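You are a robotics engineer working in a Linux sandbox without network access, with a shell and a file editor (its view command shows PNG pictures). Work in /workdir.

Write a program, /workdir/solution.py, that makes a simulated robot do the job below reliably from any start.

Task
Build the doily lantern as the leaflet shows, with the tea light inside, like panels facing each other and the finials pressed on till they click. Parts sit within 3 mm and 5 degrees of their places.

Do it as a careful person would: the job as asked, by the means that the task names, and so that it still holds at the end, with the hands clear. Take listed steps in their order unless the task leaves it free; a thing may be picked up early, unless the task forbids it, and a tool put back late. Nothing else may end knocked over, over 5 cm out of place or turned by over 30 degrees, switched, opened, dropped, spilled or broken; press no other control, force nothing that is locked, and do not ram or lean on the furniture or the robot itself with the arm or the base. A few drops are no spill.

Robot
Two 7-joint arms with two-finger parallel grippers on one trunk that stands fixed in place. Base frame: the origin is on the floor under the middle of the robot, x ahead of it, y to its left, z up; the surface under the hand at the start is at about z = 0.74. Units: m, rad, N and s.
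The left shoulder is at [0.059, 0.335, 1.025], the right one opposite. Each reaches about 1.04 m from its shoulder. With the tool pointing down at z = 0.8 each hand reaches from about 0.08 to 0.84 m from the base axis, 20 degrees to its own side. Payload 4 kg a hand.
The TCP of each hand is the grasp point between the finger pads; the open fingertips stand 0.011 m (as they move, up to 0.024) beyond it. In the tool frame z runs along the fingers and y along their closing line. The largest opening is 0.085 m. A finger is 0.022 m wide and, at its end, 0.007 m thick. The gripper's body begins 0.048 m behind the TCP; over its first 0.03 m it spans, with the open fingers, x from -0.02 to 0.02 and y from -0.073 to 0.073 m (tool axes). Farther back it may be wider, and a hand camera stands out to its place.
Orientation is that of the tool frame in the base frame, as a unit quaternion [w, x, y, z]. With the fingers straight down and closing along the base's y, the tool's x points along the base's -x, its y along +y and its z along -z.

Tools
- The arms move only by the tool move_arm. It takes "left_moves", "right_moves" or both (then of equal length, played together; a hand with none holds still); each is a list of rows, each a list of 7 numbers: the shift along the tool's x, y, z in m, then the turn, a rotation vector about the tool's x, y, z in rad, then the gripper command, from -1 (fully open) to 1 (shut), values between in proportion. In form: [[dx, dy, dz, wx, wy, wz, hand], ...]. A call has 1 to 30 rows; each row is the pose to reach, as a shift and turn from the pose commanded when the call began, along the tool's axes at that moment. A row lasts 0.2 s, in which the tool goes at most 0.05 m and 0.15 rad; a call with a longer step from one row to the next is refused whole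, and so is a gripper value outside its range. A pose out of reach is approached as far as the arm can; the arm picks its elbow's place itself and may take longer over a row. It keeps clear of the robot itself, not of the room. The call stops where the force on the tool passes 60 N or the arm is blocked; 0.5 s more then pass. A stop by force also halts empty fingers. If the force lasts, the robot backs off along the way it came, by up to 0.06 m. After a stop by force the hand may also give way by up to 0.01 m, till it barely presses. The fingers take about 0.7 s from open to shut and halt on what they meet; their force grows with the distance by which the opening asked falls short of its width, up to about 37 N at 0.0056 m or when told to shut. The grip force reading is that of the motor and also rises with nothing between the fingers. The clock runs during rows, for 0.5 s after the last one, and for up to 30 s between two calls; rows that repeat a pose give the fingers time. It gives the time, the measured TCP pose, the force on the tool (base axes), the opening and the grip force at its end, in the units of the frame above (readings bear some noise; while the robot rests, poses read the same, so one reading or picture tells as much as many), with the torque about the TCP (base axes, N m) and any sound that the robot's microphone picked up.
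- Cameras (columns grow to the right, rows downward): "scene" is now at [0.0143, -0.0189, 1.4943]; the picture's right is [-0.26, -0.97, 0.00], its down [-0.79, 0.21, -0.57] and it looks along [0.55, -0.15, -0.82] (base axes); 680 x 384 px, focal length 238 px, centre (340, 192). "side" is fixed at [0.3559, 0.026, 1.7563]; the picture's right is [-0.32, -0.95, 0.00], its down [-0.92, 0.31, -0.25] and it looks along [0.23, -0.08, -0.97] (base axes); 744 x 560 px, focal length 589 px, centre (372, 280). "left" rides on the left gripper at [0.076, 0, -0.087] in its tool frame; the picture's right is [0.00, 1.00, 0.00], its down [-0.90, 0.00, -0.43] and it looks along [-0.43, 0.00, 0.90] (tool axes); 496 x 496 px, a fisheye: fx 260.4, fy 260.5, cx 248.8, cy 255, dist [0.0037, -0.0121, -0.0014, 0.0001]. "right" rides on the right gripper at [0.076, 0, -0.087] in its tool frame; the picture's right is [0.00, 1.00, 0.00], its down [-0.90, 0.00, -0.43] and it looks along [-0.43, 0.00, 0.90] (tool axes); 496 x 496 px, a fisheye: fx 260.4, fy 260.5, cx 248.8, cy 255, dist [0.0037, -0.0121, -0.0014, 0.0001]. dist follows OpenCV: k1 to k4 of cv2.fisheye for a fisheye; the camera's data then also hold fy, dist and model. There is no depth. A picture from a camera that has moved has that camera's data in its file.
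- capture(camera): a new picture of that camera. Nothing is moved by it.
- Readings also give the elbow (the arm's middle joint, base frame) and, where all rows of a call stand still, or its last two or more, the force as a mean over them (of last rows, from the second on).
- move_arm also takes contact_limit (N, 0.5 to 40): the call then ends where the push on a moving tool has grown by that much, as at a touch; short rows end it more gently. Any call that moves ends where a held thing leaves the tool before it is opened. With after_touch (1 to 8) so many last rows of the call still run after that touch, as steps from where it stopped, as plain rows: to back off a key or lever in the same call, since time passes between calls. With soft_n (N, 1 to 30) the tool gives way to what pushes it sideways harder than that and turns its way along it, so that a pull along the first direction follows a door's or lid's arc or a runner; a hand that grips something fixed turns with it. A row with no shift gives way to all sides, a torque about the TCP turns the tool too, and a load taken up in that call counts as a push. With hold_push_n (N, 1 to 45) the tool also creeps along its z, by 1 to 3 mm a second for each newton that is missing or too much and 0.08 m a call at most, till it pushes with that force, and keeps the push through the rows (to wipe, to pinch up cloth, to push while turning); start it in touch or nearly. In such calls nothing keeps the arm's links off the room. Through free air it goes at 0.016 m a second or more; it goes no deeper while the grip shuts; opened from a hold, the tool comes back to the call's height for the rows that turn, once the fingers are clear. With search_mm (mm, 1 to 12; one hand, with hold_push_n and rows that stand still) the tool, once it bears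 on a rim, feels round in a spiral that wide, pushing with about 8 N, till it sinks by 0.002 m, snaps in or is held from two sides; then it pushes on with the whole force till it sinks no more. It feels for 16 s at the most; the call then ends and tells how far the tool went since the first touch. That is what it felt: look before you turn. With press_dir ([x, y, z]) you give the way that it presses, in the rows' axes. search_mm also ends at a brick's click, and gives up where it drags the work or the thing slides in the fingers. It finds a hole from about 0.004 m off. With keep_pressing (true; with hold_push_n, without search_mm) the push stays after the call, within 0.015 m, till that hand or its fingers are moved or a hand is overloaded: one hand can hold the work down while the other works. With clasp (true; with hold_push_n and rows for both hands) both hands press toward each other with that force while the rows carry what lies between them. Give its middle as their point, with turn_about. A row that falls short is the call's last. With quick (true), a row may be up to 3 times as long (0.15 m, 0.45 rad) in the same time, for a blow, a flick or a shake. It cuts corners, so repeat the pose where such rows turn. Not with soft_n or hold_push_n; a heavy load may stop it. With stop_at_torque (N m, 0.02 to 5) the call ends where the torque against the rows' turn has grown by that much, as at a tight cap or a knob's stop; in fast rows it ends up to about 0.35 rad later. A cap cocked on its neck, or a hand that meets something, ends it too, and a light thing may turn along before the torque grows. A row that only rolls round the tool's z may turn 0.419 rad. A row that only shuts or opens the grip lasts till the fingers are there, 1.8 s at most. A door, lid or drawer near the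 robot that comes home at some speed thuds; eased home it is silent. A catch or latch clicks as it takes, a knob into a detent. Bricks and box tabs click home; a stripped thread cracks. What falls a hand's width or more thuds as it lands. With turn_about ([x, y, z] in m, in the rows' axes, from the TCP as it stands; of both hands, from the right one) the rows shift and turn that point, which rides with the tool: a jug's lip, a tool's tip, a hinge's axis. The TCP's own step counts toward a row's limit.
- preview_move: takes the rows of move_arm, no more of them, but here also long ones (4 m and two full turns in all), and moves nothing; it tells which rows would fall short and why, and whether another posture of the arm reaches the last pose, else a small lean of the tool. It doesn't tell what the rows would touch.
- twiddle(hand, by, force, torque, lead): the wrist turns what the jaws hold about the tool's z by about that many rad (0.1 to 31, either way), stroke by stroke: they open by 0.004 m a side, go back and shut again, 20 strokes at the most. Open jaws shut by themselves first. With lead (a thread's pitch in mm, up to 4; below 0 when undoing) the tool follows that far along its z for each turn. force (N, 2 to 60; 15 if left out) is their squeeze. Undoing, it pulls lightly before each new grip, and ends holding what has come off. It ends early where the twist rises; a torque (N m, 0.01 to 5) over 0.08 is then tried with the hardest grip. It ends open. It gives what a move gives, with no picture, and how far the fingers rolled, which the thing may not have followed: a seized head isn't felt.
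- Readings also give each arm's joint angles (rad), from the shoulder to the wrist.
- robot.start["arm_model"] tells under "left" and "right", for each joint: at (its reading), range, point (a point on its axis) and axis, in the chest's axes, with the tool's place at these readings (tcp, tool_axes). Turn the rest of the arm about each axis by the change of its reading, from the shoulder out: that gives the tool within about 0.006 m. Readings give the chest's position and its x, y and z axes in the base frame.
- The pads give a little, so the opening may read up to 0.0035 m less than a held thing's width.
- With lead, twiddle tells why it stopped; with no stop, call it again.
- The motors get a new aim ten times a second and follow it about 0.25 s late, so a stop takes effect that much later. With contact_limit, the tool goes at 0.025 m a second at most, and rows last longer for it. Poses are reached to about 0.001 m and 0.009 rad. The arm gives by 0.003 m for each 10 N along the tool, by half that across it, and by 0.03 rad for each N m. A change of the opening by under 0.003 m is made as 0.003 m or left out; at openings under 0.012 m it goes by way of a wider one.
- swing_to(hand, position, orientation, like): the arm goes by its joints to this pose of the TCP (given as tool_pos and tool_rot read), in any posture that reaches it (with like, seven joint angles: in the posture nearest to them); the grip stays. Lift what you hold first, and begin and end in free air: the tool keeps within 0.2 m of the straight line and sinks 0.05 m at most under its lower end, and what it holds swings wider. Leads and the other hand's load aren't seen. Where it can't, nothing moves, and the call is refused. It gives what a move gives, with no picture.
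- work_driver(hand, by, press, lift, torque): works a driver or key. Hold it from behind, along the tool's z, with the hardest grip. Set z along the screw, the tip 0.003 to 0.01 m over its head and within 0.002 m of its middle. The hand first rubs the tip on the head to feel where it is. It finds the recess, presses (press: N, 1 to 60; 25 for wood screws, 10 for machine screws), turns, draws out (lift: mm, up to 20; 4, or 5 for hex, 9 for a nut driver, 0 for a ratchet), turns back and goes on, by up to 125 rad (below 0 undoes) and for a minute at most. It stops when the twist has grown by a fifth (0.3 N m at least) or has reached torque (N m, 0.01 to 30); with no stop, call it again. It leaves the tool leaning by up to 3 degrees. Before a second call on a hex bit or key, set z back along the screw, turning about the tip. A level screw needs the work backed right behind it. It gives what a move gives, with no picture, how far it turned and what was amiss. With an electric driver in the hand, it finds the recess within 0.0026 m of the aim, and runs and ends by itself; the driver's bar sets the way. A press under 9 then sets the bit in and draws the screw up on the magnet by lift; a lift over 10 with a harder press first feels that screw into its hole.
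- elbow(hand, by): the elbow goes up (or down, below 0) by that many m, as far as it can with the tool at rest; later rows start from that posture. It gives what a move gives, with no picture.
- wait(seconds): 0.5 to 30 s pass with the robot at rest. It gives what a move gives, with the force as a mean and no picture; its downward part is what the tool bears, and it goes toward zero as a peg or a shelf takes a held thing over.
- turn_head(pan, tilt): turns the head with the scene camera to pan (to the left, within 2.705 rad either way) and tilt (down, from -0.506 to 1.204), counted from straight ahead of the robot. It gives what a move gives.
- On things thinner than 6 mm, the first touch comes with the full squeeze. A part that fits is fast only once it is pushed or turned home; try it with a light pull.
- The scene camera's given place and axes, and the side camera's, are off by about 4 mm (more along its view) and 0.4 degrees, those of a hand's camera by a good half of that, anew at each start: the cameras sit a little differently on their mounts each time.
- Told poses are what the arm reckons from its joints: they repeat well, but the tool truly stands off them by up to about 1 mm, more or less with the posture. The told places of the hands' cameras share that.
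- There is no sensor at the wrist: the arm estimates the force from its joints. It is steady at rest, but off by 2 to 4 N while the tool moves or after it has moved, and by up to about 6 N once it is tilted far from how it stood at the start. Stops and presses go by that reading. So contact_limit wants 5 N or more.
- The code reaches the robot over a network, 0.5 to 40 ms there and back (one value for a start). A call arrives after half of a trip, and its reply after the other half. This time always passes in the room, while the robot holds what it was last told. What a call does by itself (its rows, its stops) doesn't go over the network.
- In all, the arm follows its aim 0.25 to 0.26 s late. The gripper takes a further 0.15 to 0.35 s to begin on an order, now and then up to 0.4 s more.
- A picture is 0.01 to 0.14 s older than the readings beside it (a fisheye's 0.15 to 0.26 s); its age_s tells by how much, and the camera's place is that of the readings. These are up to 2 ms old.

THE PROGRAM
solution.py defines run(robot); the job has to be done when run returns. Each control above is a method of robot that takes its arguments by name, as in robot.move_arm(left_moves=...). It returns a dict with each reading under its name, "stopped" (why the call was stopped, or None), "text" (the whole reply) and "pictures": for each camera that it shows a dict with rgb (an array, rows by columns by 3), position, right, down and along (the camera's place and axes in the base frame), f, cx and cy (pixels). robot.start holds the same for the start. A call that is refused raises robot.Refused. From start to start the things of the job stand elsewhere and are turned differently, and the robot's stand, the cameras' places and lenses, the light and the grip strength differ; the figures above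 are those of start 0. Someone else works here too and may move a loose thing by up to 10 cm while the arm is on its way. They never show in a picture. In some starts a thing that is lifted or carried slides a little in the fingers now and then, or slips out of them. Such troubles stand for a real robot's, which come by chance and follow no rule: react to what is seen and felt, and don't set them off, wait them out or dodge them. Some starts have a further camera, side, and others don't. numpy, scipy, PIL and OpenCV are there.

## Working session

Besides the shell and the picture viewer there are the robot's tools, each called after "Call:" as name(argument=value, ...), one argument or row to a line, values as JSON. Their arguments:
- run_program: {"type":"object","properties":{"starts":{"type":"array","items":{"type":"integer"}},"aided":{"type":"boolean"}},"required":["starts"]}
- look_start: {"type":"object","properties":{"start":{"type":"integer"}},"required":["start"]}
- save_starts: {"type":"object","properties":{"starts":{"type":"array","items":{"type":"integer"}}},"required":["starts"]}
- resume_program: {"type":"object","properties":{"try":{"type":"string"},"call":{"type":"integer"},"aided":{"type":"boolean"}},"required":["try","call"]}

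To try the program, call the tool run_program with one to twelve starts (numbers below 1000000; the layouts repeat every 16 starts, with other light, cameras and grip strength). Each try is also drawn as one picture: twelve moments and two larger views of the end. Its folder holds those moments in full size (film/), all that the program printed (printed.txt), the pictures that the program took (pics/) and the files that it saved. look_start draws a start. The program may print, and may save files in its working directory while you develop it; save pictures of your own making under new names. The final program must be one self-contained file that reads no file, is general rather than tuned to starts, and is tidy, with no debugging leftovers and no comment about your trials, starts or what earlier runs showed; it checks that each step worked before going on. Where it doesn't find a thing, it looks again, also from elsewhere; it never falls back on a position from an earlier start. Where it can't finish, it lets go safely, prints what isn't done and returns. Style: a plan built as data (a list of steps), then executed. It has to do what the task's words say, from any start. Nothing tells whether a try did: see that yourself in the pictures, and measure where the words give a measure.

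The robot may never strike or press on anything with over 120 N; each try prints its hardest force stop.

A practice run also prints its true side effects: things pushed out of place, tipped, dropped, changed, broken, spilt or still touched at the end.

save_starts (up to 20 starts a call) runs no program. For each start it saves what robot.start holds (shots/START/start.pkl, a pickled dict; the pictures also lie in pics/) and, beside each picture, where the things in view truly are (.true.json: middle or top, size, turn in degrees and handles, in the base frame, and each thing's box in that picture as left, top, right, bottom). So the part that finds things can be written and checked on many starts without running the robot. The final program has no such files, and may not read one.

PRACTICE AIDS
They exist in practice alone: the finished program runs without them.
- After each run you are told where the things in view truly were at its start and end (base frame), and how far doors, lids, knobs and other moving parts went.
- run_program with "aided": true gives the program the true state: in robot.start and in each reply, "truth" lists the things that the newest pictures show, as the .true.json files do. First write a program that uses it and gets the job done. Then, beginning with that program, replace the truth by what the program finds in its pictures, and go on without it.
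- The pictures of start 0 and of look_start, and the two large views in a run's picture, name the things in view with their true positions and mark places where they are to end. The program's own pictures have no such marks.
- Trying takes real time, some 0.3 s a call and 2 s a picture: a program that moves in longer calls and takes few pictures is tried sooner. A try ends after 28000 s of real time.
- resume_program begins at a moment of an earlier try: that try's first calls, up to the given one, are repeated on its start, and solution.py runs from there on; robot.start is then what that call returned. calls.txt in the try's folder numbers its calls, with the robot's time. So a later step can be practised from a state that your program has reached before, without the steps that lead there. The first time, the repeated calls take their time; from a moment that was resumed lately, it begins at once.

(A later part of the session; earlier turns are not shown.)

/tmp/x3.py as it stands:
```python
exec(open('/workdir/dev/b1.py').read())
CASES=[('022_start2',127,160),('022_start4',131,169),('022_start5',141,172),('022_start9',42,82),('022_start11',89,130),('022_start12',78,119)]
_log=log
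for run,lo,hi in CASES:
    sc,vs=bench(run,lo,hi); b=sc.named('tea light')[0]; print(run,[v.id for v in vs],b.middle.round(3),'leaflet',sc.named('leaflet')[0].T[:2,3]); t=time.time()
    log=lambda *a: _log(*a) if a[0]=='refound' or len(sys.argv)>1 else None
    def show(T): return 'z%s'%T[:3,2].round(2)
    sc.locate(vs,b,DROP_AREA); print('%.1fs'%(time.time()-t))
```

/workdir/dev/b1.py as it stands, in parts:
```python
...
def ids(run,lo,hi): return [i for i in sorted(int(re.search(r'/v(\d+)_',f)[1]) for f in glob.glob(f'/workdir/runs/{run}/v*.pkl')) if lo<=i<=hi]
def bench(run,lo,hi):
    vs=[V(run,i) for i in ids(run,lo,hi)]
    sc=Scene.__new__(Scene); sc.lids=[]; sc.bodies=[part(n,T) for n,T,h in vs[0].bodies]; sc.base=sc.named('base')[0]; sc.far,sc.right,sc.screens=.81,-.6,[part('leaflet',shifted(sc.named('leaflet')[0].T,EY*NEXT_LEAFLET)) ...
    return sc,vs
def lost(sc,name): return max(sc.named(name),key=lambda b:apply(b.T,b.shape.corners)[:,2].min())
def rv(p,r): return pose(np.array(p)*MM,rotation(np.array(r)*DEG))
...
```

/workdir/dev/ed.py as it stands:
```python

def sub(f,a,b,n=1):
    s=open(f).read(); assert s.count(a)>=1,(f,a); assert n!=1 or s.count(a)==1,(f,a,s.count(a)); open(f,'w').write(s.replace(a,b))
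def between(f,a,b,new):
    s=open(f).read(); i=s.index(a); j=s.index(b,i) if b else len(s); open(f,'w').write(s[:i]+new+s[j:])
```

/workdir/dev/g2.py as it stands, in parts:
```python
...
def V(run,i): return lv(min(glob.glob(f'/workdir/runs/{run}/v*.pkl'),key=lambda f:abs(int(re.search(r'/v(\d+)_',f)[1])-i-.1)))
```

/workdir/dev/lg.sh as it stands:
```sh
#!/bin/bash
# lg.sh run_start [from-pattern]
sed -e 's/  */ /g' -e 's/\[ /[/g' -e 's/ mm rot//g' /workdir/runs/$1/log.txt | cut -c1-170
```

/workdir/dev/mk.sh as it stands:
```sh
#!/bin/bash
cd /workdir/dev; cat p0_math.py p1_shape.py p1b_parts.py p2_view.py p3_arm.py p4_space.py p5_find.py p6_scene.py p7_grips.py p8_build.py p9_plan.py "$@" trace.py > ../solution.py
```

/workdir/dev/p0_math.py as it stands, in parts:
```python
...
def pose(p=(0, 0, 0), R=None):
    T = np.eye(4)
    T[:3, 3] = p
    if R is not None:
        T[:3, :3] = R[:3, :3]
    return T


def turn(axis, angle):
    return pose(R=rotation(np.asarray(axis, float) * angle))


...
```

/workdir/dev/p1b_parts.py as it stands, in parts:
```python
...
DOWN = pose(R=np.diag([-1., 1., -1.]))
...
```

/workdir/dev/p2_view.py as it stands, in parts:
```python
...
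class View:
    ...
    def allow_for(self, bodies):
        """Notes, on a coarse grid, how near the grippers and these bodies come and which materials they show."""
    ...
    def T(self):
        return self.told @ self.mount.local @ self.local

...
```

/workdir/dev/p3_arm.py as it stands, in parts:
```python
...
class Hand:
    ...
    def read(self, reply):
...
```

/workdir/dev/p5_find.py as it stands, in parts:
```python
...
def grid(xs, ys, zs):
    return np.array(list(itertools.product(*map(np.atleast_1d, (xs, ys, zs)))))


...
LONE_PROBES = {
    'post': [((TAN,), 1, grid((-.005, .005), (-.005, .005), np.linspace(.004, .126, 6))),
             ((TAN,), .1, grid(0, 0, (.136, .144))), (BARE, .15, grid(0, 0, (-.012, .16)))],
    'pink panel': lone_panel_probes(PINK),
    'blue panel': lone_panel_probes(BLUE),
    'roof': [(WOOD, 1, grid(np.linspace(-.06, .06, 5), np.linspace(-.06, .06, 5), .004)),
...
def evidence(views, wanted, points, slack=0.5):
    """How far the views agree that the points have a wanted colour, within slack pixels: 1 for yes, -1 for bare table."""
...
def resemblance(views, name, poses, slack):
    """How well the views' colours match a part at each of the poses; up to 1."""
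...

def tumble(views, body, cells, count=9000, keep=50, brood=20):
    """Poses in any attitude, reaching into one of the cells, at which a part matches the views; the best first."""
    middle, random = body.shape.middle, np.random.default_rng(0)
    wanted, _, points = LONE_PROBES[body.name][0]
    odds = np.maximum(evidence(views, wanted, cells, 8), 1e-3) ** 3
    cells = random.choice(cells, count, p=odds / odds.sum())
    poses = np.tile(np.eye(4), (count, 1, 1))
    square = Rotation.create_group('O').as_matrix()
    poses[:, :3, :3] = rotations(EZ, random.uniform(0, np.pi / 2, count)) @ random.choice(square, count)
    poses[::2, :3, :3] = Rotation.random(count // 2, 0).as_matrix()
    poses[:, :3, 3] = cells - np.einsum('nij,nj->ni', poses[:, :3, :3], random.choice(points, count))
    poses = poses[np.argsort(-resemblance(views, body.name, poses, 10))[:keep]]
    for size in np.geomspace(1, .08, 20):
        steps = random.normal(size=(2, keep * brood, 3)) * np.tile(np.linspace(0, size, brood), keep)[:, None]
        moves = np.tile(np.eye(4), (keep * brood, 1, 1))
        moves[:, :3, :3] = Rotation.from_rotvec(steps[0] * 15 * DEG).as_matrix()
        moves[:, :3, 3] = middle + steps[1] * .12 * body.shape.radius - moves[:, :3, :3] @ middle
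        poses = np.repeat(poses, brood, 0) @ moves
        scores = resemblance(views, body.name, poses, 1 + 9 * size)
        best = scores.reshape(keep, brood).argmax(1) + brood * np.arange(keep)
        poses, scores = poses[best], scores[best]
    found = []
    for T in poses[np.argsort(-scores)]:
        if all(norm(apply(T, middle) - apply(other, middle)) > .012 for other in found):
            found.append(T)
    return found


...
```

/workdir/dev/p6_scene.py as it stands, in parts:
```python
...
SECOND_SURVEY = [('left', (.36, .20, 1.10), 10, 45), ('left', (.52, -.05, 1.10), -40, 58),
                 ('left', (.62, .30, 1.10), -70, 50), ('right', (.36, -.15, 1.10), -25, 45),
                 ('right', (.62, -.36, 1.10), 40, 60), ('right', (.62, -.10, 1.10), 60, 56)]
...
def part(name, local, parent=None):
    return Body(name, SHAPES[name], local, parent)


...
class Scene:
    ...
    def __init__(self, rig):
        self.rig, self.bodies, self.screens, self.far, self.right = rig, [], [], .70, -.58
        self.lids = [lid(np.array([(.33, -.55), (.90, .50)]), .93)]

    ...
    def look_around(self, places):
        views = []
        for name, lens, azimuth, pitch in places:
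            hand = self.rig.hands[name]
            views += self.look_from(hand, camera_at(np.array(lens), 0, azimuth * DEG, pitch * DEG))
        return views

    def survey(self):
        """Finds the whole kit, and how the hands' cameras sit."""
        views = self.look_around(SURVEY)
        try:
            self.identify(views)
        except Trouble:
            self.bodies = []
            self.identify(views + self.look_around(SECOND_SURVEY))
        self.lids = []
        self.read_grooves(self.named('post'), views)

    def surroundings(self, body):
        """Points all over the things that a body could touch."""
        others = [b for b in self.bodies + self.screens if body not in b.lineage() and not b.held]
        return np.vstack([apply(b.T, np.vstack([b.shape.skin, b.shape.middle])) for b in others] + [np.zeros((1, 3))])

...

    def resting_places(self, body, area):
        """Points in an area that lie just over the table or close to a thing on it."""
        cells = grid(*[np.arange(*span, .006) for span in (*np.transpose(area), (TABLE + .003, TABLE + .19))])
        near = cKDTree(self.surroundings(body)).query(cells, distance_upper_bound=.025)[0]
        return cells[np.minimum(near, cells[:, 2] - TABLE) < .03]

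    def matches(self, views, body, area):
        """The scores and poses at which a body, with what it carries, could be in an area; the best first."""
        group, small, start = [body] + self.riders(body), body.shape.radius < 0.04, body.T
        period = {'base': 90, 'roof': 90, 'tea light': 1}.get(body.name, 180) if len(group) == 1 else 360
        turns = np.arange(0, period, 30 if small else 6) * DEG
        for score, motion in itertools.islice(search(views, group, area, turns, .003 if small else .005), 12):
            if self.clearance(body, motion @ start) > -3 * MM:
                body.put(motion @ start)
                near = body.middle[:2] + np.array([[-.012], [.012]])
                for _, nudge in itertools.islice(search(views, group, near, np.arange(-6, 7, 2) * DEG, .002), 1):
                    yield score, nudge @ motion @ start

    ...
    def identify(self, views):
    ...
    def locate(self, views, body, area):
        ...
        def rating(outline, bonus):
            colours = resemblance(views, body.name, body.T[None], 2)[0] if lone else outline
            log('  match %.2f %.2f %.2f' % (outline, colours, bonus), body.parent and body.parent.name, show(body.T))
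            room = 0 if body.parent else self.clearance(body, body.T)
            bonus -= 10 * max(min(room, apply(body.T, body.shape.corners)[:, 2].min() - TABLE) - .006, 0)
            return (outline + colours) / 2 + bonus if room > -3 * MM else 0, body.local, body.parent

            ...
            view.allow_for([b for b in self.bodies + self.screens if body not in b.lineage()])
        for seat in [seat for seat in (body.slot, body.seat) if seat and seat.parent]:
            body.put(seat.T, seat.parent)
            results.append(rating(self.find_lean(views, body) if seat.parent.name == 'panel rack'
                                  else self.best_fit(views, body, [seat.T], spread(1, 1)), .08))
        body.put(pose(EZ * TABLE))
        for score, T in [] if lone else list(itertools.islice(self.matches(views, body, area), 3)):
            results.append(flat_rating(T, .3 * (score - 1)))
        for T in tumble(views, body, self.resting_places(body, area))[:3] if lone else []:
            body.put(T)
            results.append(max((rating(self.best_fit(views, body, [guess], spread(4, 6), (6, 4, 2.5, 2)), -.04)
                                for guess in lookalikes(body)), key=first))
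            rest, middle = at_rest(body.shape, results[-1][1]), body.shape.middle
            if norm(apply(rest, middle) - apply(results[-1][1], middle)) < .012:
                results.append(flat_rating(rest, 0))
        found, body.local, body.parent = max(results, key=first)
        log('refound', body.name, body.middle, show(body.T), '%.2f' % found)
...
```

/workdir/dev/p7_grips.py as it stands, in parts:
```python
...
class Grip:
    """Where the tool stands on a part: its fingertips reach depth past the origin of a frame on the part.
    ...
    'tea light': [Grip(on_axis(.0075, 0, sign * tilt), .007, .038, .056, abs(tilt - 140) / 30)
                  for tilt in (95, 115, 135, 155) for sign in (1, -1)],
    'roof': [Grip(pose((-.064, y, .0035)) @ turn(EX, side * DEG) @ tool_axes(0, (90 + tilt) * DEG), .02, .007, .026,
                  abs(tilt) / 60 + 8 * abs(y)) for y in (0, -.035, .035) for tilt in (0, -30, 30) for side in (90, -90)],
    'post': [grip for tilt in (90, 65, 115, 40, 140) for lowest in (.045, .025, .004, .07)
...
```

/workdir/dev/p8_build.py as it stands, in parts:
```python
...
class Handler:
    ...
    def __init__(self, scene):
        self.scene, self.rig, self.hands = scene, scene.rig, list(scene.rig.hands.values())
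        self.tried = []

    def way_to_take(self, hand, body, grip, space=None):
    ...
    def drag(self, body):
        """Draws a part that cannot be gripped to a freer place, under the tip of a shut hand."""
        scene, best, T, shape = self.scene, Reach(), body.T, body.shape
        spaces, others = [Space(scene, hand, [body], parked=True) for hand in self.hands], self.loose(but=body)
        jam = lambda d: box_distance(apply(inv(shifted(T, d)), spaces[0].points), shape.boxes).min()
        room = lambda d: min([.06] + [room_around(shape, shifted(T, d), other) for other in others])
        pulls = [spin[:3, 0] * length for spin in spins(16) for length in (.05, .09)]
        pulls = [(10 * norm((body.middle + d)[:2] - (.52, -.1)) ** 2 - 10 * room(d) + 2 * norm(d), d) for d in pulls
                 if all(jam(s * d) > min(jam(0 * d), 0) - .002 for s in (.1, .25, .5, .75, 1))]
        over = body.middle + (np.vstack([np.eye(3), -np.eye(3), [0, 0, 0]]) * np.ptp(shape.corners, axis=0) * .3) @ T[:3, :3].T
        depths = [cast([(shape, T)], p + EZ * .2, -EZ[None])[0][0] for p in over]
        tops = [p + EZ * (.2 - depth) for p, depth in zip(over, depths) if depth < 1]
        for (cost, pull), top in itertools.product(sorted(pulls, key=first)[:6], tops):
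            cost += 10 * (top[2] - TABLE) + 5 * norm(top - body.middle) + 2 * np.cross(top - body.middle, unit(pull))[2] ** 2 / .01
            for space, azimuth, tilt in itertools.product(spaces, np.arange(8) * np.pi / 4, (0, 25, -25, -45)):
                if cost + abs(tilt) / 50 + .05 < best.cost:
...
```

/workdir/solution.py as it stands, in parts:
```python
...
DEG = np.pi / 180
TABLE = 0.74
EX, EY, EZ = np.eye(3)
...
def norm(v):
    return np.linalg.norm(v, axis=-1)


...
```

View /tmp/a.png

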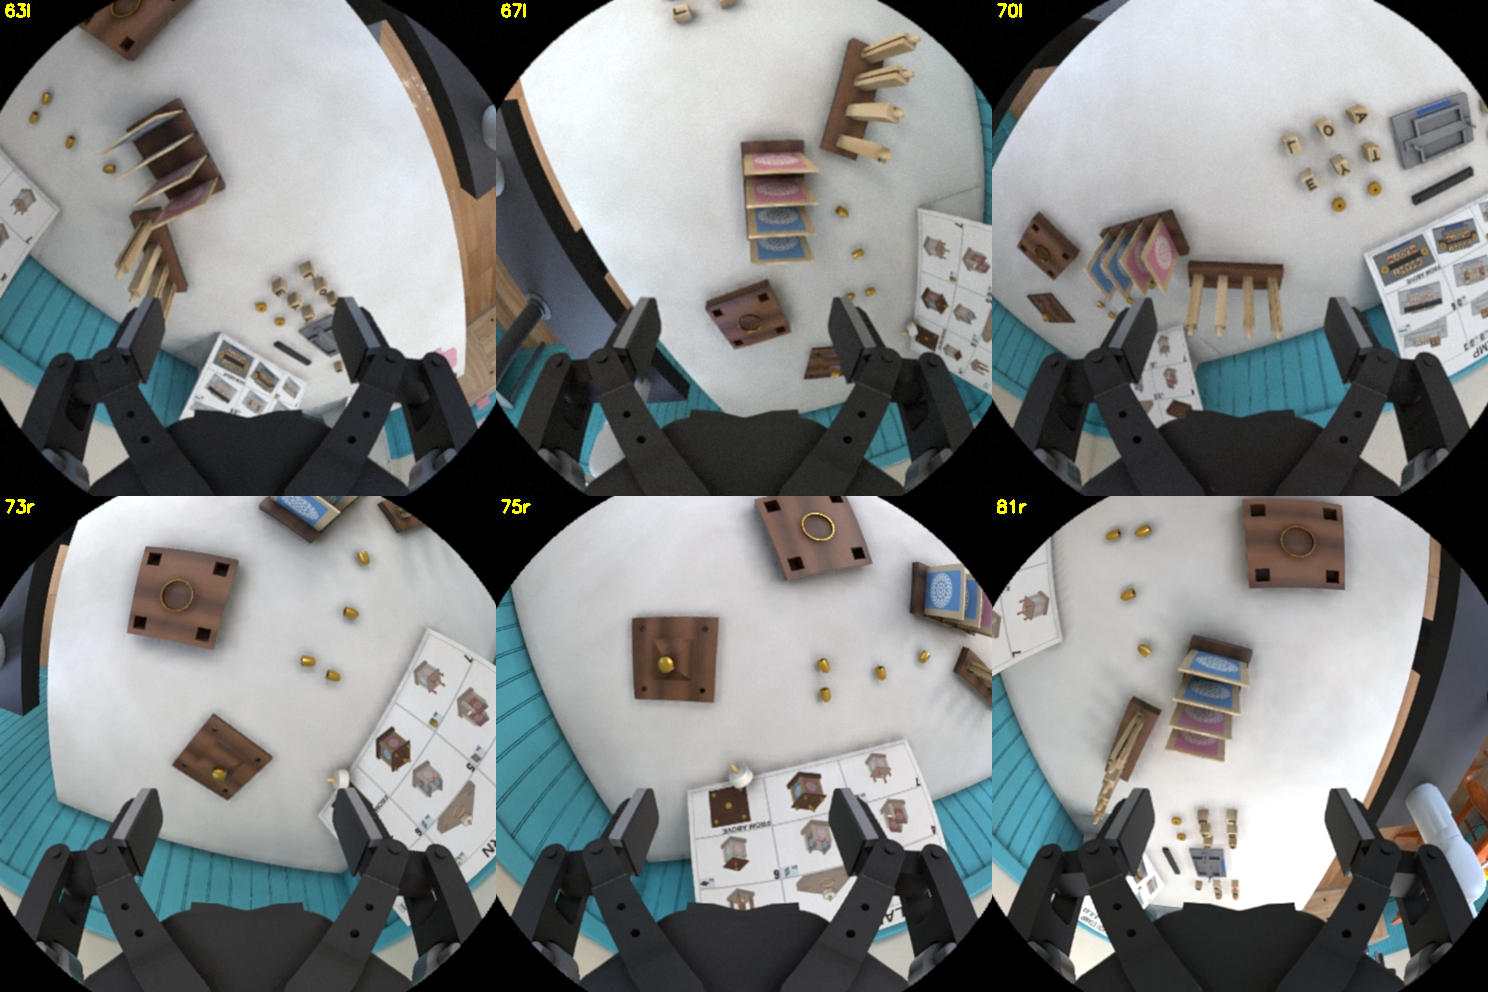

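```bash
cd /workdir/dev; python - <<'E'
exec(open('ed.py').read())
sub('p5_find.py','def tumble(views, body, cells, count=9000, keep=50, brood=20):','def tumble(views, body, cells, odds, count=9000, keep=50, brood=20):')
sub('p5_find.py','''    wanted, _, points = LONE_PROBES[body.name][0]
    odds = np.maximum(evidence(views, wanted, cells, 8), 1e-3) ** 3
''','''    points = LONE_PROBES[body.name][0][2]
''')
between('p6_scene.py','    def resting_places(','    def matches(','''    def resting_places(self, views, body, area):
        """Points just over the table or close to a thing on it, and for each the odds that the body has come there."""
        cells = grid(*[np.arange(*span, .006) for span in (*np.transpose(area), (TABLE + .003, TABLE + .19))])
        near = cKDTree(self.surroundings(body)).query(cells, distance_upper_bound=.025)[0]
        cells, wanted = cells[np.minimum(near, cells[:, 2] - TABLE) < .03], LONE_PROBES[body.name][0][0]
        now, before = [evidence(group, wanted, cells, 8) for group in (views, self.first_views)]
        return cells, np.maximum(now - np.maximum(before, 0), 1e-3) ** 3

''')
sub('p6_scene.py','tumble(views, body, self.resting_places(body, area))[:3]','tumble(views, body, *self.resting_places(views, body, area))[:3]')
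sub('p6_scene.py','''            bonus -= 10 * max(min(room,''','''            if lone:
                bonus -= max(resemblance(self.first_views, body.name, body.T[None], 2)[0] - .15, 0)
            bonus -= 10 * max(min(room,''')
sub('p6_scene.py','''        try:
            self.identify(views)
        except Trouble:
            self.bodies = []
            self.identify(views + self.look_around(SECOND_SURVEY))
        self.lids = []
''','''        try:
            self.identify(views)
        except Trouble:
            self.bodies = []
            views += self.look_around(SECOND_SURVEY)
            self.identify(views)
        self.lids, self.first_views = [], views
        for view in views:
            view.allow_for(self.bodies + self.screens)
''')
sub('p6_scene.py',"self.rig, self.bodies, self.screens, self.far, self.right = rig, [], [], .70, -.58\n","self.rig, self.bodies, self.screens, self.first_views = rig, [], [], []\n        self.far, self.right = .70, -.58\n")
sub('p7_grips.py',"""                  for tilt in (95, 115, 135, 155) for sign in (1, -1)],
""","""                  for tilt in (95, 115, 135, 155) for sign in (1, -1)]
    + [Grip(pose(EZ * .0085) @ turn(EX, side * DEG) @ DOWN, -.006, .017, .034, .4) for side in (90, -90)],
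""")
sub('b1.py',"    return sc,vs\ndef lost","""    sc.first_views=[V(run,i) for i in ids(run,0,30)[:8]]; then=[part(n,T) for n,T,h in V(run,ids(run,0,60)[8]).bodies]
    for v in sc.first_views: v.allow_for(then+sc.screens)
    return sc,vs
def lost""")
E
export OMP_NUM_THREADS=1; (python /tmp/x3.py > /tmp/o3.txt 2>&1 &) ; python /tmp/x.py 2>&1 | grep -E "refound|Error"; python /tmp/x2.py | grep refound; sleep 20; cat /tmp/o3.txt | grep -v start; cat t10.py
```

```text
refound post [0.6885 0.3446 0.7599] z[-0.09  0.97 -0.2 ] 0.89
refound blue panel [ 0.5673 -0.0864  0.7534] z[-0.47  0.88 -0.  ] 0.77
refound pink panel [ 0.6674 -0.0747  0.7811] z[-0.83  0.56  0.  ] 0.66
refound blue panel [0.4156 0.0842 0.7419] z[ 0.99 -0.13  0.  ] 0.96
refound post [ 0.3958 -0.2797  0.7489] z[ 0.63  0.77 -0.  ] 0.83
refound finial [ 0.6586 -0.2527  0.7479] z[ 0.69 -0.72  0.  ] 0.96
refound finial [ 0.6621 -0.2447  0.7477] z[ 0.72 -0.69 -0.  ] 0.98
refound finial [ 0.5007 -0.1362  0.7478] z[ 0.69 -0.72 -0.  ] 0.92
refound tea light [ 0.3724 -0.0226  0.753 ] z[-0.45  0.58 -0.68] 0.69
refound tea light [ 0.5559 -0.135   0.7589] z[-0.97  0.26  0.  ] 0.70
refound tea light [ 0.5595 -0.1456  0.7706] z[-0.98  0.19 -0.  ] 0.48
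refound tea light [ 0.6001 -0.0934  0.7673] z[-0.05  0.89 -0.45] 0.40
refound tea light [ 0.4631 -0.0352  0.789 ] z[-0.02 -0.03  1.  ] 0.59
refound tea light [ 0.2472 -0.1081  0.7601] z[-0.99 -0.01  0.14] 0.39
refound base [0.5804 0.0195 0.7682] z[ 0.06 -0.15  0.99] 0.85
refound tea light [ 0.3979 -0.0467  0.7587] z[ 0. -0.  1.] 0.79
refound tea light [ 0.4793 -0.1283  0.7603] z[-0.01  0.04  1.  ] 0.65
refound tea light [ 0.4171 -0.1897  0.7586] z[-0.  0.  1.] 0.82
refound base [ 0.5046 -0.135   0.7583] z[-0. -0.  1.] 0.95
refound tea light [0.252  0.3685 0.7644] z[-0.89  0.01  0.46] 0.34
9.9s
refound tea light [0.5442 0.5381 0.7529] z[-0.44  0.59 -0.68] 0.28
11.4s
refound tea light [ 0.3096 -0.5653  0.7589] z[-0.48  0.88  0.  ] 0.75
9.6s
refound tea light [0.6595 0.5262 0.7483] z[ 0.54 -0.4  -0.74] 0.36
11.9s
refound tea light [ 0.8726 -0.6547  0.763 ] z[-0.72 -0.68 -0.14] 0.75
12.0s
refound tea light [ 0.7788 -0.3554  0.7653] z[0.81 0.54 0.21] 0.57
11.0s
# offline recovery planning: python t10.py seeds...  (random lying part, at a random stage)
exec(open('/workdir/dev/t7.py').read().split("if __name__")[0])
_l=log
def log(*a):
    if a[0] in('meeting','drag'): OUT.append('{%s %s %s}'%(a[0],a[1],a[2] if a[0]=='drag' else '%s=%s'%(a[2],a[3])))
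    else: _l(*a)
class Off2(Off):
    def hand_over(self,giver,seat):
        self.rig.look=lambda *c:[None,None]; self.scene.best_fit=lambda *a,**k:1; self.shut=lambda h,g:(setattr(h,'grip',g),setattr(h,'width',g.width),True)[2]
        Handler.hand_over(self,giver,seat)
    def drag(self,body):
        self.scene.refind=lambda b:None; Handler.drag(self,body)
def fit(v,free,*a,**k): return {b:(100,100) for b in free}
def groove_turn(*a): return 0
def show(T): return ''
def fmove2(h,*P,**k): fmove(h,*P,**k)
def random_rest(B,body,r):
    sc=B.scene; base=sc.base
    for _ in range(1000):
        a=body.T[:3,3]; s=r.uniform(0,1); p=a+(base.T[:3,3]-a)*s+r.normal(size=3)*.07
        if body.name=='post': R=LYING@turn(EZ,r.integers(4)*np.pi/2)
        elif body.name=='finial': R=[LYING,LYING,np.eye(4)][r.integers(3)]
        elif body.name in PANELS: R=turn(EX,np.pi/2)
        elif body.name=='roof': R=turn(EX,146*DEG)
        else: R=turn(EY,[90,134][r.integers(2)]*DEG)
        T=pose((p[0],p[1],.8))@turn(EZ,r.uniform(0,7))@R@pose(-body.shape.middle)
        T=raised(T,TABLE-apply(T,body.shape.corners)[:,2].min())
        if p[0]>.3 and all(room_around(body.shape,T,o)>.001 for o in sc.bodies if o is not body): return T
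if __name__=='__main__':
  kind=sys.argv[1]
  for seed in map(int,sys.argv[2:]):
    r=np.random.default_rng(seed); S=seed%16
    B=Off2(FakeRobot(S)); TRIES=1
    steps=[k for k,s in enumerate(PLAN) if kind in s[0]]; K=r.choice(steps); K=int(K)
    B.survey(); B.choose_site(); sc=B.scene; sc.base.put(B.site); B.site_base()
    for b in B.loose(but=sc.base):
        if b.name in ROOM_AROUND and room_around(LANTERN,B.site,b)<.03: b.put(B.table_seats(b,b.T)[0].T)
    def nameof(a): return a[0] if len(a)==2 else 'finial'
    for title,action,*a in PLAN[5:K]:
        n=nameof(a); b=[b for b in sc.named(n) if b.parent is not sc.base][0]; b.local,b.parent=turn(EZ,a[-1]*np.pi/2)@SEATS[n][0],sc.base
    title,action,*a=PLAN[K]; n=nameof(a); b=[b for b in sc.named(n) if b.parent is not sc.base][0]
    b.origin=Seat(n,b.T); b.put(random_rest(B,b,r)); OUT.clear(); t=time.time()
    room=min(room_around(b.shape,b.T,o) for o in sc.bodies if o is not b); m=b.middle
    try: B.perform(getattr(Off2,action.__name__),a)
    except Trouble as e: OUT.append('FAIL')
    print(seed,n,a[-1],m.round(2)[:2],'room %.0f'%(room*1000),'%.0fs'%(time.time()-t),*OUT,flush=True)
```

```bash
cd /workdir/dev; export OMP_NUM_THREADS=1; (timeout 500 python t10.py tea 0 1 2 3 4 5 6 7 > /tmp/o1.txt 2>&1 &); timeout 500 python t10.py tea 8 9 10 11 12 13 14 15 2>&1 | cut -c1-260; sleep 5; cut -c1-260 /tmp/o1.txt; ./lg.sh 022_start2 | sed -n 8,40p | grep -v match
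```

```text
8 tea light 0 [ 0.59 -0.13] room 10 38s te:-=3 te:-=3 te:-=4 te:-=4 {drag right [-0.   -0.05  0.  ]} te:-=inf te:r4=0.21 {meeting left 5=1.04}
9 tea light 0 [ 0.52 -0.26] room 11 26s te:-=3 te:-=3 te:-=4 te:-=4 {drag right [0.0831 0.0344 0.    ]} te:-=inf te:r5=0.21 {meeting left 5=1.34}
10 tea light 0 [ 0.54 -0.07] room 7 23s te:-=3 te:l5=0.38 {meeting right 3=1.05}
11 tea light 0 [ 0.6  -0.21] room 2 43s te:-=3 te:r8=0.42 {meeting left 5=1.17}
12 tea light 0 [ 0.66 -0.1 ] room 27 40s te:-=3 te:r9=0.42 {meeting left 4=1.01}
13 tea light 0 [ 0.47 -0.13] room 3 26s te:-=3 te:r4=0.34 {meeting left 5=1.04}
14 tea light 0 [ 0.56 -0.08] room 21 9s te:-=3 te:r3=0.99 {meeting left 4=2.09}
15 tea light 0 [ 0.52 -0.17] room 28 50s te:-=3 te:r8=0.43 {meeting left 5=1.17}
0 tea light 0 [ 0.47 -0.01] room 19 55s te:-=3 te:r8=0.47 {meeting left 3=1.28}
1 tea light 0 [ 0.57 -0.12] room 27 44s te:-=3 te:r9=0.42 {meeting left 4=1.05}
2 tea light 0 [ 0.55 -0.21] room 40 47s te:-=3 te:r8=0.43 {meeting left 5=1.18}
3 tea light 0 [ 0.56 -0.35] room 109 41s te:-=3 te:r9=0.43 {meeting left 4=1.23}
4 tea light 0 [ 0.53 -0.13] room 16 23s te:-=3 te:-=3 te:-=4 te:-=4 {drag right [-0.0191 -0.0462  0.    ]} te:-=inf te:r5=0.24 {meeting left 5=1.05}
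5 tea light 0 [0.49 0.08] room 58 48s te:-=3 te:l8=0.42 {meeting right 5=1.07}
[25 13s] == make room for the base
[25 13s] == set the base within reach
[25 13s] == make room round the base
[25 13s] == put the tea light in the ring
[25 15s] choose tea light ('right', 4) 0.43
[29 15s] confirm tea light 0.87 0.87 [-1.46 0.71 0.06] [0. -0. -0.]
[38 16s] INJECT drop tea light [0.521 -0.075 0.873]
[41 16s] TROUBLE the tea light slipped out of the fingers
```

```bash
cd /workdir/dev; python - <<'E'
exec(open('ed.py').read())
sub('p8_build.py',"        self.tried = []\n","        self.tried, self.random = [], np.random.default_rng(0)\n")
sub('p8_build.py',"- 10 * room(d) + 2 * norm(d), d) for d in pulls","- 10 * room(d) + 2 * norm(d) + .15 * self.random.random(), d) for d in pulls")
E
./mk.sh; cd ..; python -c "import ast;ast.parse(open('solution.py').read())"
```

```text
(no output)
```

Call:
run_program(
  starts=[24,25,26,27,28,29],
)

```text
start 24: the program ran to its end; ended at 1237 s after 726 calls; force stops 0; side effects: none; picture: runs/023_start24/film.png
truly, at the start (base frame, m): lantern base middle [0.591, -0.032, 0.757], turned -87.0 degrees; lantern post middle [0.736, 0.203, 0.819], turned 106.0 degrees; lantern post middle [0.75, 0.157, 0.819], turned 106.0 degrees; lantern post middle [0.763, 0.111, 0.819], turned 16.0 degrees; lantern post middle [0.776, 0.065, 0.819], turned -74.0 degrees; tea light middle [0.735, -0.034, 0.758], turned 8.0 degrees; doily panel middle [0.569, 0.247, 0.799], turned 11.0 degrees; doily panel middle [0.584, 0.173, 0.799], turned 11.0 degrees; doily panel middle [0.577, 0.21, 0.799], turned 11.0 degrees; doily panel middle [0.592, 0.136, 0.799], turned 11.0 degrees; lantern roof middle [0.648, -0.334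, 0.764], turned -2.0 degrees; brass finial middle [0.412, -0.037, 0.748], turned 86.0 degrees; brass finial middle [0.479, -0.204, 0.748], turned -65.0 degrees; brass finial middle [0.466, -0.06, 0.748], turned 134.0 degrees; brass finial middle [0.686, -0.113, 0.748], turned -111.0 degrees; panel rack middle [0.58, 0.194, 0.749], turned -79.0 degrees
truly, at the end (base frame, m): lantern base middle [0.591, -0.032, 0.757], turned -87.0 degrees; lantern post middle [0.639, -0.076, 0.822], turned 93.0 degrees; lantern post middle [0.635, 0.017, 0.822], turned -178.0 degrees; lantern post middle [0.547, -0.08, 0.822], turned 3.0 degrees; lantern post middle [0.543, 0.012, 0.822], turned -87.0 degrees; tea light middle [0.591, -0.032, 0.786], turned 85.0 degrees; doily panel middle [0.637, -0.03, 0.822], turned -88.0 degrees; doily panel middle [0.59, 0.014, 0.822], turned -177.0 degrees; doily panel middle [0.545, -0.033, 0.822], turned 92.0 degrees; doily panel middle [0.594, -0.077, 0.822], turned 3.0 degrees; lantern roof middle [0.592, -0.031, 0.902], turned 3.0 degrees; brass finial middle [0.639, -0.076, 0.897], turned -89.0 degrees; brass finial middle [0.547, -0.08, 0.897], turned -85.0 degrees; brass finial middle [0.635, 0.017, 0.897], turned 92.0 degrees; brass finial middle [0.543, 0.012, 0.897], turned 151.0 degrees; letter l block middle [0.51, 0.405, 0.756], turned -97.0 degrees

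start 25: the program ran to its end; ended at 1888 s after 1074 calls; force stops 0; side effects: none; picture: runs/023_start25/film.png
truly, at the start (base frame, m): lantern base middle [0.468, -0.173, 0.757], turned 4.0 degrees; lantern post middle [0.787, 0.211, 0.819], turned 57.0 degrees; lantern post middle [0.76, 0.171, 0.819], turned 57.0 degrees; lantern post middle [0.734, 0.131, 0.819], turned -33.0 degrees; lantern post middle [0.708, 0.09, 0.819], turned -123.0 degrees; tea light middle [0.775, 0.02, 0.758], turned -171.0 degrees; doily panel middle [0.601, 0.1, 0.799], turned -17.0 degrees; doily panel middle [0.58, 0.027, 0.799], turned -17.0 degrees; doily panel middle [0.591, 0.063, 0.799], turned -17.0 degrees; doily panel middle [0.569, -0.009, 0.799], turned -17.0 degrees; lantern roof middle [0.603, -0.416, 0.764], turned 160.0 degrees; brass finial middle [0.67, -0.204, 0.748], turned 16.0 degrees; brass finial middle [0.699, -0.11, 0.748], turned 12.0 degrees; brass finial middle [0.716, -0.209, 0.748], turned 4.0 degrees; brass finial middle [0.684, -0.022, 0.748], turned -47.0 degrees; panel rack middle [0.586, 0.048, 0.749], turned -107.0 degrees
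truly, at the end (base frame, m): lantern base middle [0.468, -0.173, 0.757], turned 4.0 degrees; lantern post middle [0.419, -0.13, 0.822], turned -86.0 degrees; lantern post middle [0.426, -0.222, 0.822], turned 4.0 degrees; lantern post middle [0.511, -0.124, 0.822], turned -176.0 degrees; lantern post middle [0.517, -0.216, 0.822], turned 94.0 degrees; tea light middle [0.468, -0.173, 0.786], turned -77.0 degrees; doily panel middle [0.422, -0.176, 0.822], turned -86.0 degrees; doily panel middle [0.465, -0.127, 0.822], turned -176.0 degrees; doily panel middle [0.514, -0.169, 0.822], turned -85.0 degrees; doily panel middle [0.472, -0.219, 0.822], turned -175.0 degrees; lantern roof middle [0.468, -0.174, 0.902], turned -86.0 degrees; brass finial middle [0.517, -0.216, 0.897], turned -85.0 degrees; brass finial middle [0.699, -0.11, 0.748], turned 12.0 degrees; brass finial middle [0.716, -0.209, 0.748], turned 4.0 degrees; brass finial middle [0.48, 0.08, 0.748], turned 149.0 degrees; letter l block middle [0.56, 0.355, 0.756], turned -97.0 degrees
Stopped, because no finial can be brought to its place. Not done: press on a finial; press on a finial; press on a finial; take the hands away

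start 26: the program ran to its end; ended at 1290 s after 746 calls; force stops 0; side effects: none; picture: runs/023_start26/film.png
truly, at the start (base frame, m): lantern base middle [0.764, -0.032, 0.757], turned 176.0 degrees; lantern post middle [0.73, 0.262, 0.819], turned 94.0 degrees; lantern post middle [0.734, 0.214, 0.819], turned 94.0 degrees; lantern post middle [0.737, 0.166, 0.819], turned 4.0 degrees; lantern post middle [0.741, 0.118, 0.819], turned -86.0 degrees; tea light middle [0.631, -0.202, 0.758], turned -56.0 degrees; doily panel middle [0.528, 0.198, 0.799], turned 21.0 degrees; doily panel middle [0.556, 0.127, 0.799], turned 21.0 degrees; doily panel middle [0.542, 0.162, 0.799], turned 21.0 degrees; doily panel middle [0.569, 0.091, 0.799], turned 21.0 degrees; lantern roof middle [0.767, -0.227, 0.764], turned 30.0 degrees; brass finial middle [0.521, -0.356, 0.748], turned 22.0 degrees; brass finial middle [0.543, -0.03, 0.748], turned 122.0 degrees; brass finial middle [0.586, -0.141, 0.748], turned 43.0 degrees; brass finial middle [0.542, -0.296, 0.748], turned -45.0 degrees; panel rack middle [0.548, 0.147, 0.749], turned -69.0 degrees
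truly, at the end (base frame, m): lantern base middle [0.41, -0.061, 0.757], turned 90.0 degrees; lantern post middle [0.456, -0.107, 0.822], turned 90.0 degrees; lantern post middle [0.456, -0.015, 0.822], turned 180.0 degrees; lantern post middle [0.364, -0.107, 0.822], turned 0.0 degrees; lantern post middle [0.365, -0.015, 0.822], turned -90.0 degrees; doily panel middle [0.456, -0.06, 0.822], turned -90.0 degrees; doily panel middle [0.411, -0.014, 0.822], turned 0.0 degrees; doily panel middle [0.364, -0.061, 0.822], turned -90.0 degrees; doily panel middle [0.41, -0.107, 0.822], turned 180.0 degrees; lantern roof middle [0.411, -0.06, 0.902], turned -90.0 degrees; brass finial middle [0.456, -0.015, 0.897], turned 144.0 degrees; brass finial middle [0.365, -0.015, 0.897], turned -150.0 degrees; brass finial middle [0.364, -0.107, 0.897], turned -66.0 degrees; brass finial middle [0.456, -0.107, 0.897], turned -75.0 degrees; letter l block middle [0.61, 0.355, 0.756], turned -97.0 degrees; letter o block middle [0.61, 0.41, 0.756], turned -84.0 degrees

start 27: the program ran to its end; ended at 956 s after 532 calls; force stops 0; side effects: none; picture: runs/023_start27/film.png
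truly, at the start (base frame, m): lantern base middle [0.411, -0.054, 0.757], turned 45.0 degrees; lantern post middle [0.728, 0.231, 0.819], turned 70.0 degrees; lantern post middle [0.711, 0.186, 0.819], turned 70.0 degrees; lantern post middle [0.695, 0.141, 0.819], turned -20.0 degrees; lantern post middle [0.678, 0.096, 0.819], turned -110.0 degrees; tea light middle [0.518, -0.328, 0.758], turned 153.0 degrees; doily panel middle [0.574, 0.222, 0.799], turned -15.0 degrees; doily panel middle [0.555, 0.148, 0.799], turned -15.0 degrees; doily panel middle [0.565, 0.185, 0.799], turned -15.0 degrees; doily panel middle [0.545, 0.111, 0.799], turned -15.0 degrees; lantern roof middle [0.729, -0.264, 0.764], turned 63.0 degrees; brass finial middle [0.62, -0.054, 0.748], turned 98.0 degrees; brass finial middle [0.382, -0.258, 0.748], turned 108.0 degrees; brass finial middle [0.633, -0.129, 0.748], turned 104.0 degrees; brass finial middle [0.598, -0.172, 0.748], turned 46.0 degrees; letter l block middle [0.56, 0.355, 0.756], turned -97.0 degrees
truly, at the end (base frame, m): lantern base middle [0.439, -0.045, 0.757], turned 0.0 degrees; lantern post middle [0.393, 0.001, 0.822], turned -90.0 degrees; lantern post middle [0.393, -0.091, 0.822], turned 0.0 degrees; lantern post middle [0.486, 0.001, 0.822], turned 180.0 degrees; lantern post middle [0.485, -0.092, 0.822], turned 90.0 degrees; tea light middle [0.439, -0.045, 0.786], turned -33.0 degrees; doily panel middle [0.486, -0.046, 0.823], turned 89.0 degrees; doily panel middle [0.44, 0.001, 0.823], turned 0.0 degrees; doily panel middle [0.393, -0.045, 0.823], turned -90.0 degrees; doily panel middle [0.439, -0.091, 0.822], turned 0.0 degrees; lantern roof middle [0.439, -0.045, 0.902], turned 0.0 degrees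; brass finial middle [0.486, 0.001, 0.897], turned 76.0 degrees; brass finial middle [0.393, 0.001, 0.897], turned 74.0 degrees; brass finial middle [0.485, -0.092, 0.897], turned -92.0 degrees; brass finial middle [0.393, -0.091, 0.897], turned -57.0 degrees; letter l block middle [0.56, 0.355, 0.756], turned -97.0 degrees

start 28: the program ran to its end; ended at 1815 s after 1140 calls; force stops 0; side effects: none; picture: runs/023_start28/film.png
truly, at the start (base frame, m): lantern base middle [0.567, -0.085, 0.757], turned -61.0 degrees; lantern post middle [0.732, 0.228, 0.819], turned 72.0 degrees; lantern post middle [0.717, 0.182, 0.819], turned 72.0 degrees; lantern post middle [0.702, 0.137, 0.819], turned -18.0 degrees; lantern post middle [0.686, 0.091, 0.819], turned -108.0 degrees; tea light middle [0.723, -0.085, 0.758], turned -123.0 degrees; doily panel middle [0.511, 0.206, 0.799], turned 31.0 degrees; doily panel middle [0.551, 0.141, 0.799], turned 31.0 degrees; doily panel middle [0.531, 0.174, 0.799], turned 31.0 degrees; doily panel middle [0.571, 0.109, 0.799], turned 31.0 degrees; lantern roof middle [0.568, -0.424, 0.764], turned -140.0 degrees; brass finial middle [0.717, -0.217, 0.748], turned -162.0 degrees; brass finial middle [0.692, -0.157, 0.748], turned 147.0 degrees; brass finial middle [0.73, -0.008, 0.748], turned -64.0 degrees; brass finial middle [0.485, -0.255, 0.748], turned -175.0 degrees; panel rack middle [0.539, 0.16, 0.749], turned -59.0 degrees
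truly, at the end (base frame, m): lantern base middle [0.485, -0.075, 0.757], turned -90.0 degrees; lantern post middle [0.439, -0.029, 0.822], turned -90.0 degrees; lantern post middle [0.439, -0.121, 0.822], turned 0.0 degrees; lantern post middle [0.531, -0.029, 0.822], turned 180.0 degrees; lantern post middle [0.531, -0.121, 0.822], turned 89.0 degrees; tea light middle [0.485, -0.074, 0.786], turned 27.0 degrees; doily panel middle [0.531, -0.075, 0.822], turned 90.0 degrees; doily panel middle [0.485, -0.029, 0.822], turned 0.0 degrees; doily panel middle [0.439, -0.074, 0.822], turned 90.0 degrees; doily panel middle [0.485, -0.121, 0.822], turned 179.0 degrees; lantern roof middle [0.485, -0.075, 0.902], turned 180.0 degrees; brass finial middle [0.531, -0.029, 0.897], turned 130.0 degrees; brass finial middle [0.531, -0.121, 0.897], turned -91.0 degrees; brass finial middle [0.522, -0.319, 0.748], turned 25.0 degrees; brass finial middle [0.439, -0.12, 0.897], turned -90.0 degrees; letter l block middle [0.56, 0.355, 0.756], turned -97.0 degrees
Stopped, because no finial can be brought to its place. Not done: press on a finial; take the hands away

start 29: the program ran to its end; ended at 1812 s after 1009 calls; force stops 0; side effects: none; picture: runs/023_start29/film.png
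truly, at the start (base frame, m): lantern base middle [0.52, -0.043, 0.757], turned 179.0 degrees; lantern post middle [0.732, 0.202, 0.819], turned 117.0 degrees; lantern post middle [0.754, 0.159, 0.819], turned 117.0 degrees; lantern post middle [0.776, 0.116, 0.819], turned 27.0 degrees; lantern post middle [0.798, 0.074, 0.819], turned -63.0 degrees; tea light middle [0.495, -0.184, 0.758], turned 118.0 degrees; doily panel middle [0.467, 0.232, 0.799], turned 37.0 degrees; doily panel middle [0.512, 0.171, 0.799], turned 37.0 degrees; doily panel middle [0.49, 0.202, 0.799], turned 37.0 degrees; doily panel middle [0.535, 0.141, 0.799], turned 37.0 degrees; lantern roof middle [0.708, -0.211, 0.764], turned 102.0 degrees; brass finial middle [0.673, -0.371, 0.748], turned 70.0 degrees; brass finial middle [0.405, -0.223, 0.748], turned -140.0 degrees; brass finial middle [0.46, -0.239, 0.748], turned 53.0 degrees; brass finial middle [0.63, -0.099, 0.748], turned 146.0 degrees; panel rack middle [0.499, 0.189, 0.749], turned -53.0 degrees
truly, at the end (base frame, m): lantern base middle [0.455, -0.045, 0.757], turned 0.0 degrees; lantern post middle [0.501, -0.091, 0.822], turned 90.0 degrees; lantern post middle [0.501, 0.001, 0.822], turned -180.0 degrees; lantern post middle [0.409, -0.091, 0.822], turned 0.0 degrees; lantern post middle [0.408, 0.001, 0.822], turned -90.0 degrees; tea light middle [0.454, -0.045, 0.786], turned -1.0 degrees; doily panel middle [0.501, -0.045, 0.823], turned 90.0 degrees; doily panel middle [0.455, 0.001, 0.822], turned 0.0 degrees; doily panel middle [0.409, -0.045, 0.823], turned 90.0 degrees; doily panel middle [0.455, -0.091, 0.823], turned -180.0 degrees; lantern roof middle [0.455, -0.045, 0.902], turned 90.0 degrees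; brass finial middle [0.408, 0.002, 0.897], turned -140.0 degrees; brass finial middle [0.501, 0.001, 0.897], turned 92.0 degrees; brass finial middle [0.409, -0.091, 0.897], turned -75.0 degrees; brass finial middle [0.501, -0.091, 0.897], turned -91.0 degrees; letter l block middle [0.56, 0.405, 0.756], turned -97.0 degrees
```

```bash
cd /workdir/dev; for s in 24 25 26 27 28 29; do echo == $s; ./lg.sh 023_start$s | grep -E "TROUBLE|refound|drag|meeting|no watcher" | cut -c1-130 | head -42; done
```

```text
== 24
[593 76s] TROUBLE no finial can be brought to its place
[674 87s] TROUBLE no finial can be brought to its place
== 25
[490 69s] TROUBLE no finial can be brought to its place
[560 84s] TROUBLE the finial is not where it was
[572 86s] refound finial [0.496 0.112 0.748] [491.69 101.9 747.98] [-56.99 73.68 44.77] 0.97
[578 88s] refound finial [0.496 0.112 0.748] [492.3 101.9 748.27] [-47.91 83.07 60.33] 0.96
[657 101s] TROUBLE no finial can be brought to its place
[739 113s] TROUBLE no finial can be brought to its place
[822 123s] TROUBLE no finial can be brought to its place
[905 134s] TROUBLE no finial can be brought to its place
[988 145s] TROUBLE no finial can be brought to its place
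[1070 156s] TROUBLE no finial can be brought to its place
== 26
[336 48s] TROUBLE the blue panel slipped out of the fingers
[348 52s] refound blue panel [0.554 0.135 0.801] [554.97 131.78 746.11] [-3.5 -0.56 20.62] 0.80
[612 84s] TROUBLE no finial can be brought to its place
[637 89s] TROUBLE the finial slipped out of the fingers
[647 90s] refound finial [0.508 -0.305 0.748] [500.89 -312.87 747.87] [-43.52 80.4 30.41] 0.91
[653 92s] refound finial [0.509 -0.305 0.748] [500.92 -312.68 747.97] [-39.39 82.08 26.07] 0.93
== 27
== 28
[571 78s] TROUBLE no finial can be brought to its place
[651 89s] TROUBLE no finial can be brought to its place
[733 98s] TROUBLE no finial can be brought to its place
[813 106s] TROUBLE no finial can be brought to its place
[893 114s] TROUBLE no finial can be brought to its place
[973 122s] TROUBLE no finial can be brought to its place
[1055 131s] TROUBLE no finial can be brought to its place
[1135 139s] TROUBLE no finial can be brought to its place
== 29
[392 53s] TROUBLE the finial is not where it was
[402 55s] refound finial [0.6 -0.442 0.75 ] [589.46 -442.12 750.73] [0.28 94.52 -1.09] 0.93
[408 57s] refound finial [0.6 -0.443 0.748] [589.43 -443.3 747.93] [-8.64 89.63 -5.49] 0.90
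[456 64s] TROUBLE the finial slipped out of the fingers
[469 65s] refound finial [0.455 -0.238 0.748] [448.23 -245.92 747.94] [-45.43 79.57 32.43] 0.88
[475 67s] refound finial [0.456 -0.238 0.748] [448.98 -246.04 747.9 ] [-32.14 87.54 45.44] 0.85
[550 79s] TROUBLE no finial can be brought to its place
[673 97s] TROUBLE no finial can be brought to its place
[753 107s] TROUBLE no finial can be brought to its place
[813 115s] TROUBLE the finial slipped out of the fingers
[823 117s] refound finial [0.47 -0.272 0.748] [480.97 -273.16 748.01] [-120.79 -4.57 120.03] 0.93
[829 118s] refound finial [0.47 -0.272 0.748] [481.15 -273.26 748.1 ] [-121.04 -5.25 120.39] 0.92
[904 129s] TROUBLE no finial can be brought to its place
```

```bash
cd /workdir/dev; ./lg.sh 023_start28 | awk '/== press/{c++} c>=4' | head -30; grep -n "def fetch" -A28 bak2/p9_plan.py; grep -n "def table_seats" -A14 bak2/p9_plan.py; grep -n "def shift" -A14 bak2/p9_plan.py
```

```text
[492 68s] == press on a finial
[492 68s] choose finial None 3
[492 69s] choose finial ('right', 24) 1.43
[496 69s] confirm finial 0.93 0.94 [0.02 -0.27 1.45] [-1.02 0. 0. ]
[508 70s] confirm finial 0.96 0.97 [-1.03 0.13 0.62] [-0.01 -0.04 0. ]
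[508 70s] choose finial None 4
[508 71s] choose finial ('right', 23) 1.37
[512 72s] confirm finial 0.93 0.93 [-0.1 0.02 -0.11] [-0.1 -0.93 -0. ]
[524 72s] confirm finial 0.96 0.96 [0.59 0.1 0.47] [-0.06 0.5 -0. ]
[524 72s] choose finial None inf
[524 74s] choose finial ('right', 26) 1.76
[528 74s] confirm finial 0.99 0.99 [-0.83 -0.06 -0.29] [0. -0.06 0. ]
[540 74s] confirm finial 0.99 0.99 [1.64 0.27 0.66] [0.01 -0.03 -0. ]
[540 74s] choose finial None inf
[540 76s] choose finial ('right', 25) 1.91
[543 76s] confirm finial 0.96 0.96 [-1.58 -0.29 0.22] [0.18 -1.14 0. ]
[555 76s] confirm finial 0.96 0.96 [0.64 -0.08 0.52] [-0.08 -0.77 -0. ]
[555 76s] choose finial None inf
[555 78s] choose finial ('right', 23) 2.07
[559 78s] confirm finial 0.93 0.93 [-0.78 0.07 -0.44] [0.05 0.49 0. ]
[571 78s] confirm finial 0.96 0.96 [-0.66 -0.07 0.52] [0. -0.02 0. ]
[571 78s] TROUBLE no finial can be brought to its place
[572 78s] choose finial None 3
[572 80s] choose finial ('right', 24) 2.28
[575 80s] confirm finial 0.98 0.98 [0.11 0.05 0.16] [-0.01 0.02 0. ]
[587 80s] confirm finial 0.97 0.97 [-1.91 0.23 0.38] [-0. 0.01 -0. ]
[587 80s] choose finial None 4
[587 82s] choose finial ('right', 26) 2.57
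[593 82s] confirm finial 0.99 0.99 [-0.61 0.09 -0.22] [0.06 0.61 0. ]
[605 83s] confirm finial 0.99 0.99 [0.54 0.05 0.53] [-0.09 0.92 -0. ]
125:    def fetch(self, parts, seat):
126-        """Takes one of the parts so that it can be brought to the seat, laying it down elsewhere first if need be."""
127-        for limit in (3, 4, np.inf):
128-            choice = self.choose(parts, seat, GRIPS[seat.name], limit)
129-            if choice:
130-                self.take(*choice)
131-                return choice[0]
132-            any(self.shift(body, self.table_seats(body, body.T)) for body in parts if body.parent is None)
133-        raise Trouble(f'no {seat.name} can be brought to its place')
134-
135-    def cap(self, quarter):
136-        finial = self.install('finial', quarter)
137-        if not self.rig.clicks:
138-            self.press(finial)
139-
140-    def finish(self):
141-        for hand in self.hands:
142-            hand.open_to(OPEN)
143-            park(self.scene, hand)
144-
145-    def recover(self, trouble):
146-        """Finds again what went astray, and frees the hands unless their load can still be used."""
147-        if isinstance(trouble, Astray) and trouble.body not in self.lost:
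148-            self.lost.append(trouble.body)
149-        for hand in self.hands:
150-            if hand.T[2, 3] < 1.0:
151-                hand.rise(.06)
152-        while self.lost:
153-            self.scene.refind(self.lost[0])
51:    def table_seats(self, body, T):
52-        """Seats on the table for a part that has lain at T. A post is stood up if possible, a panel never."""
53-        flat = laid_flat(body.shape, T)
54-        attitudes = [(pose(np.r_[flat[:2, 3], TABLE]), spins(12))] if body.name == 'post' else []
55-        attitudes += [(flat, None)] if lean(flat) > 1 or body.name not in ('post', *PANELS) else []
56-        return [Seat(body.name, place, turns=turns) for T, turns in attitudes for place in self.clear_places(body, T)]
57-
58-    def shift(self, body, seats):
59-        """Moves a part to the first of these seats that can be reached; says whether there was one."""
60-        for seat in seats:
61-            choice = self.choose([body], seat, GRIPS[body.name] + SHIFTING_GRIPS.get(body.name, []))
62-            if choice:
63-                self.take(*choice)
64-                self.put(choice[0], seat)
65-                return True
58:    def shift(self, body, seats):
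59-        """Moves a part to the first of these seats that can be reached; says whether there was one."""
60-        for seat in seats:
61-            choice = self.choose([body], seat, GRIPS[body.name] + SHIFTING_GRIPS.get(body.name, []))
62-            if choice:
63-                self.take(*choice)
64-                self.put(choice[0], seat)
65-                return True
66-        return False
67-
68-    def put_aside(self, hand):
69-        """Puts the load back where it came from, or else on the table."""
70-        body = hand.load
71-        for seat in [body.seats[0]] + self.table_seats(body, body.seats[0].T):
72-            if self.way_to_put(hand, seat, hand.grip, inv(body.local)).q is not None:
```

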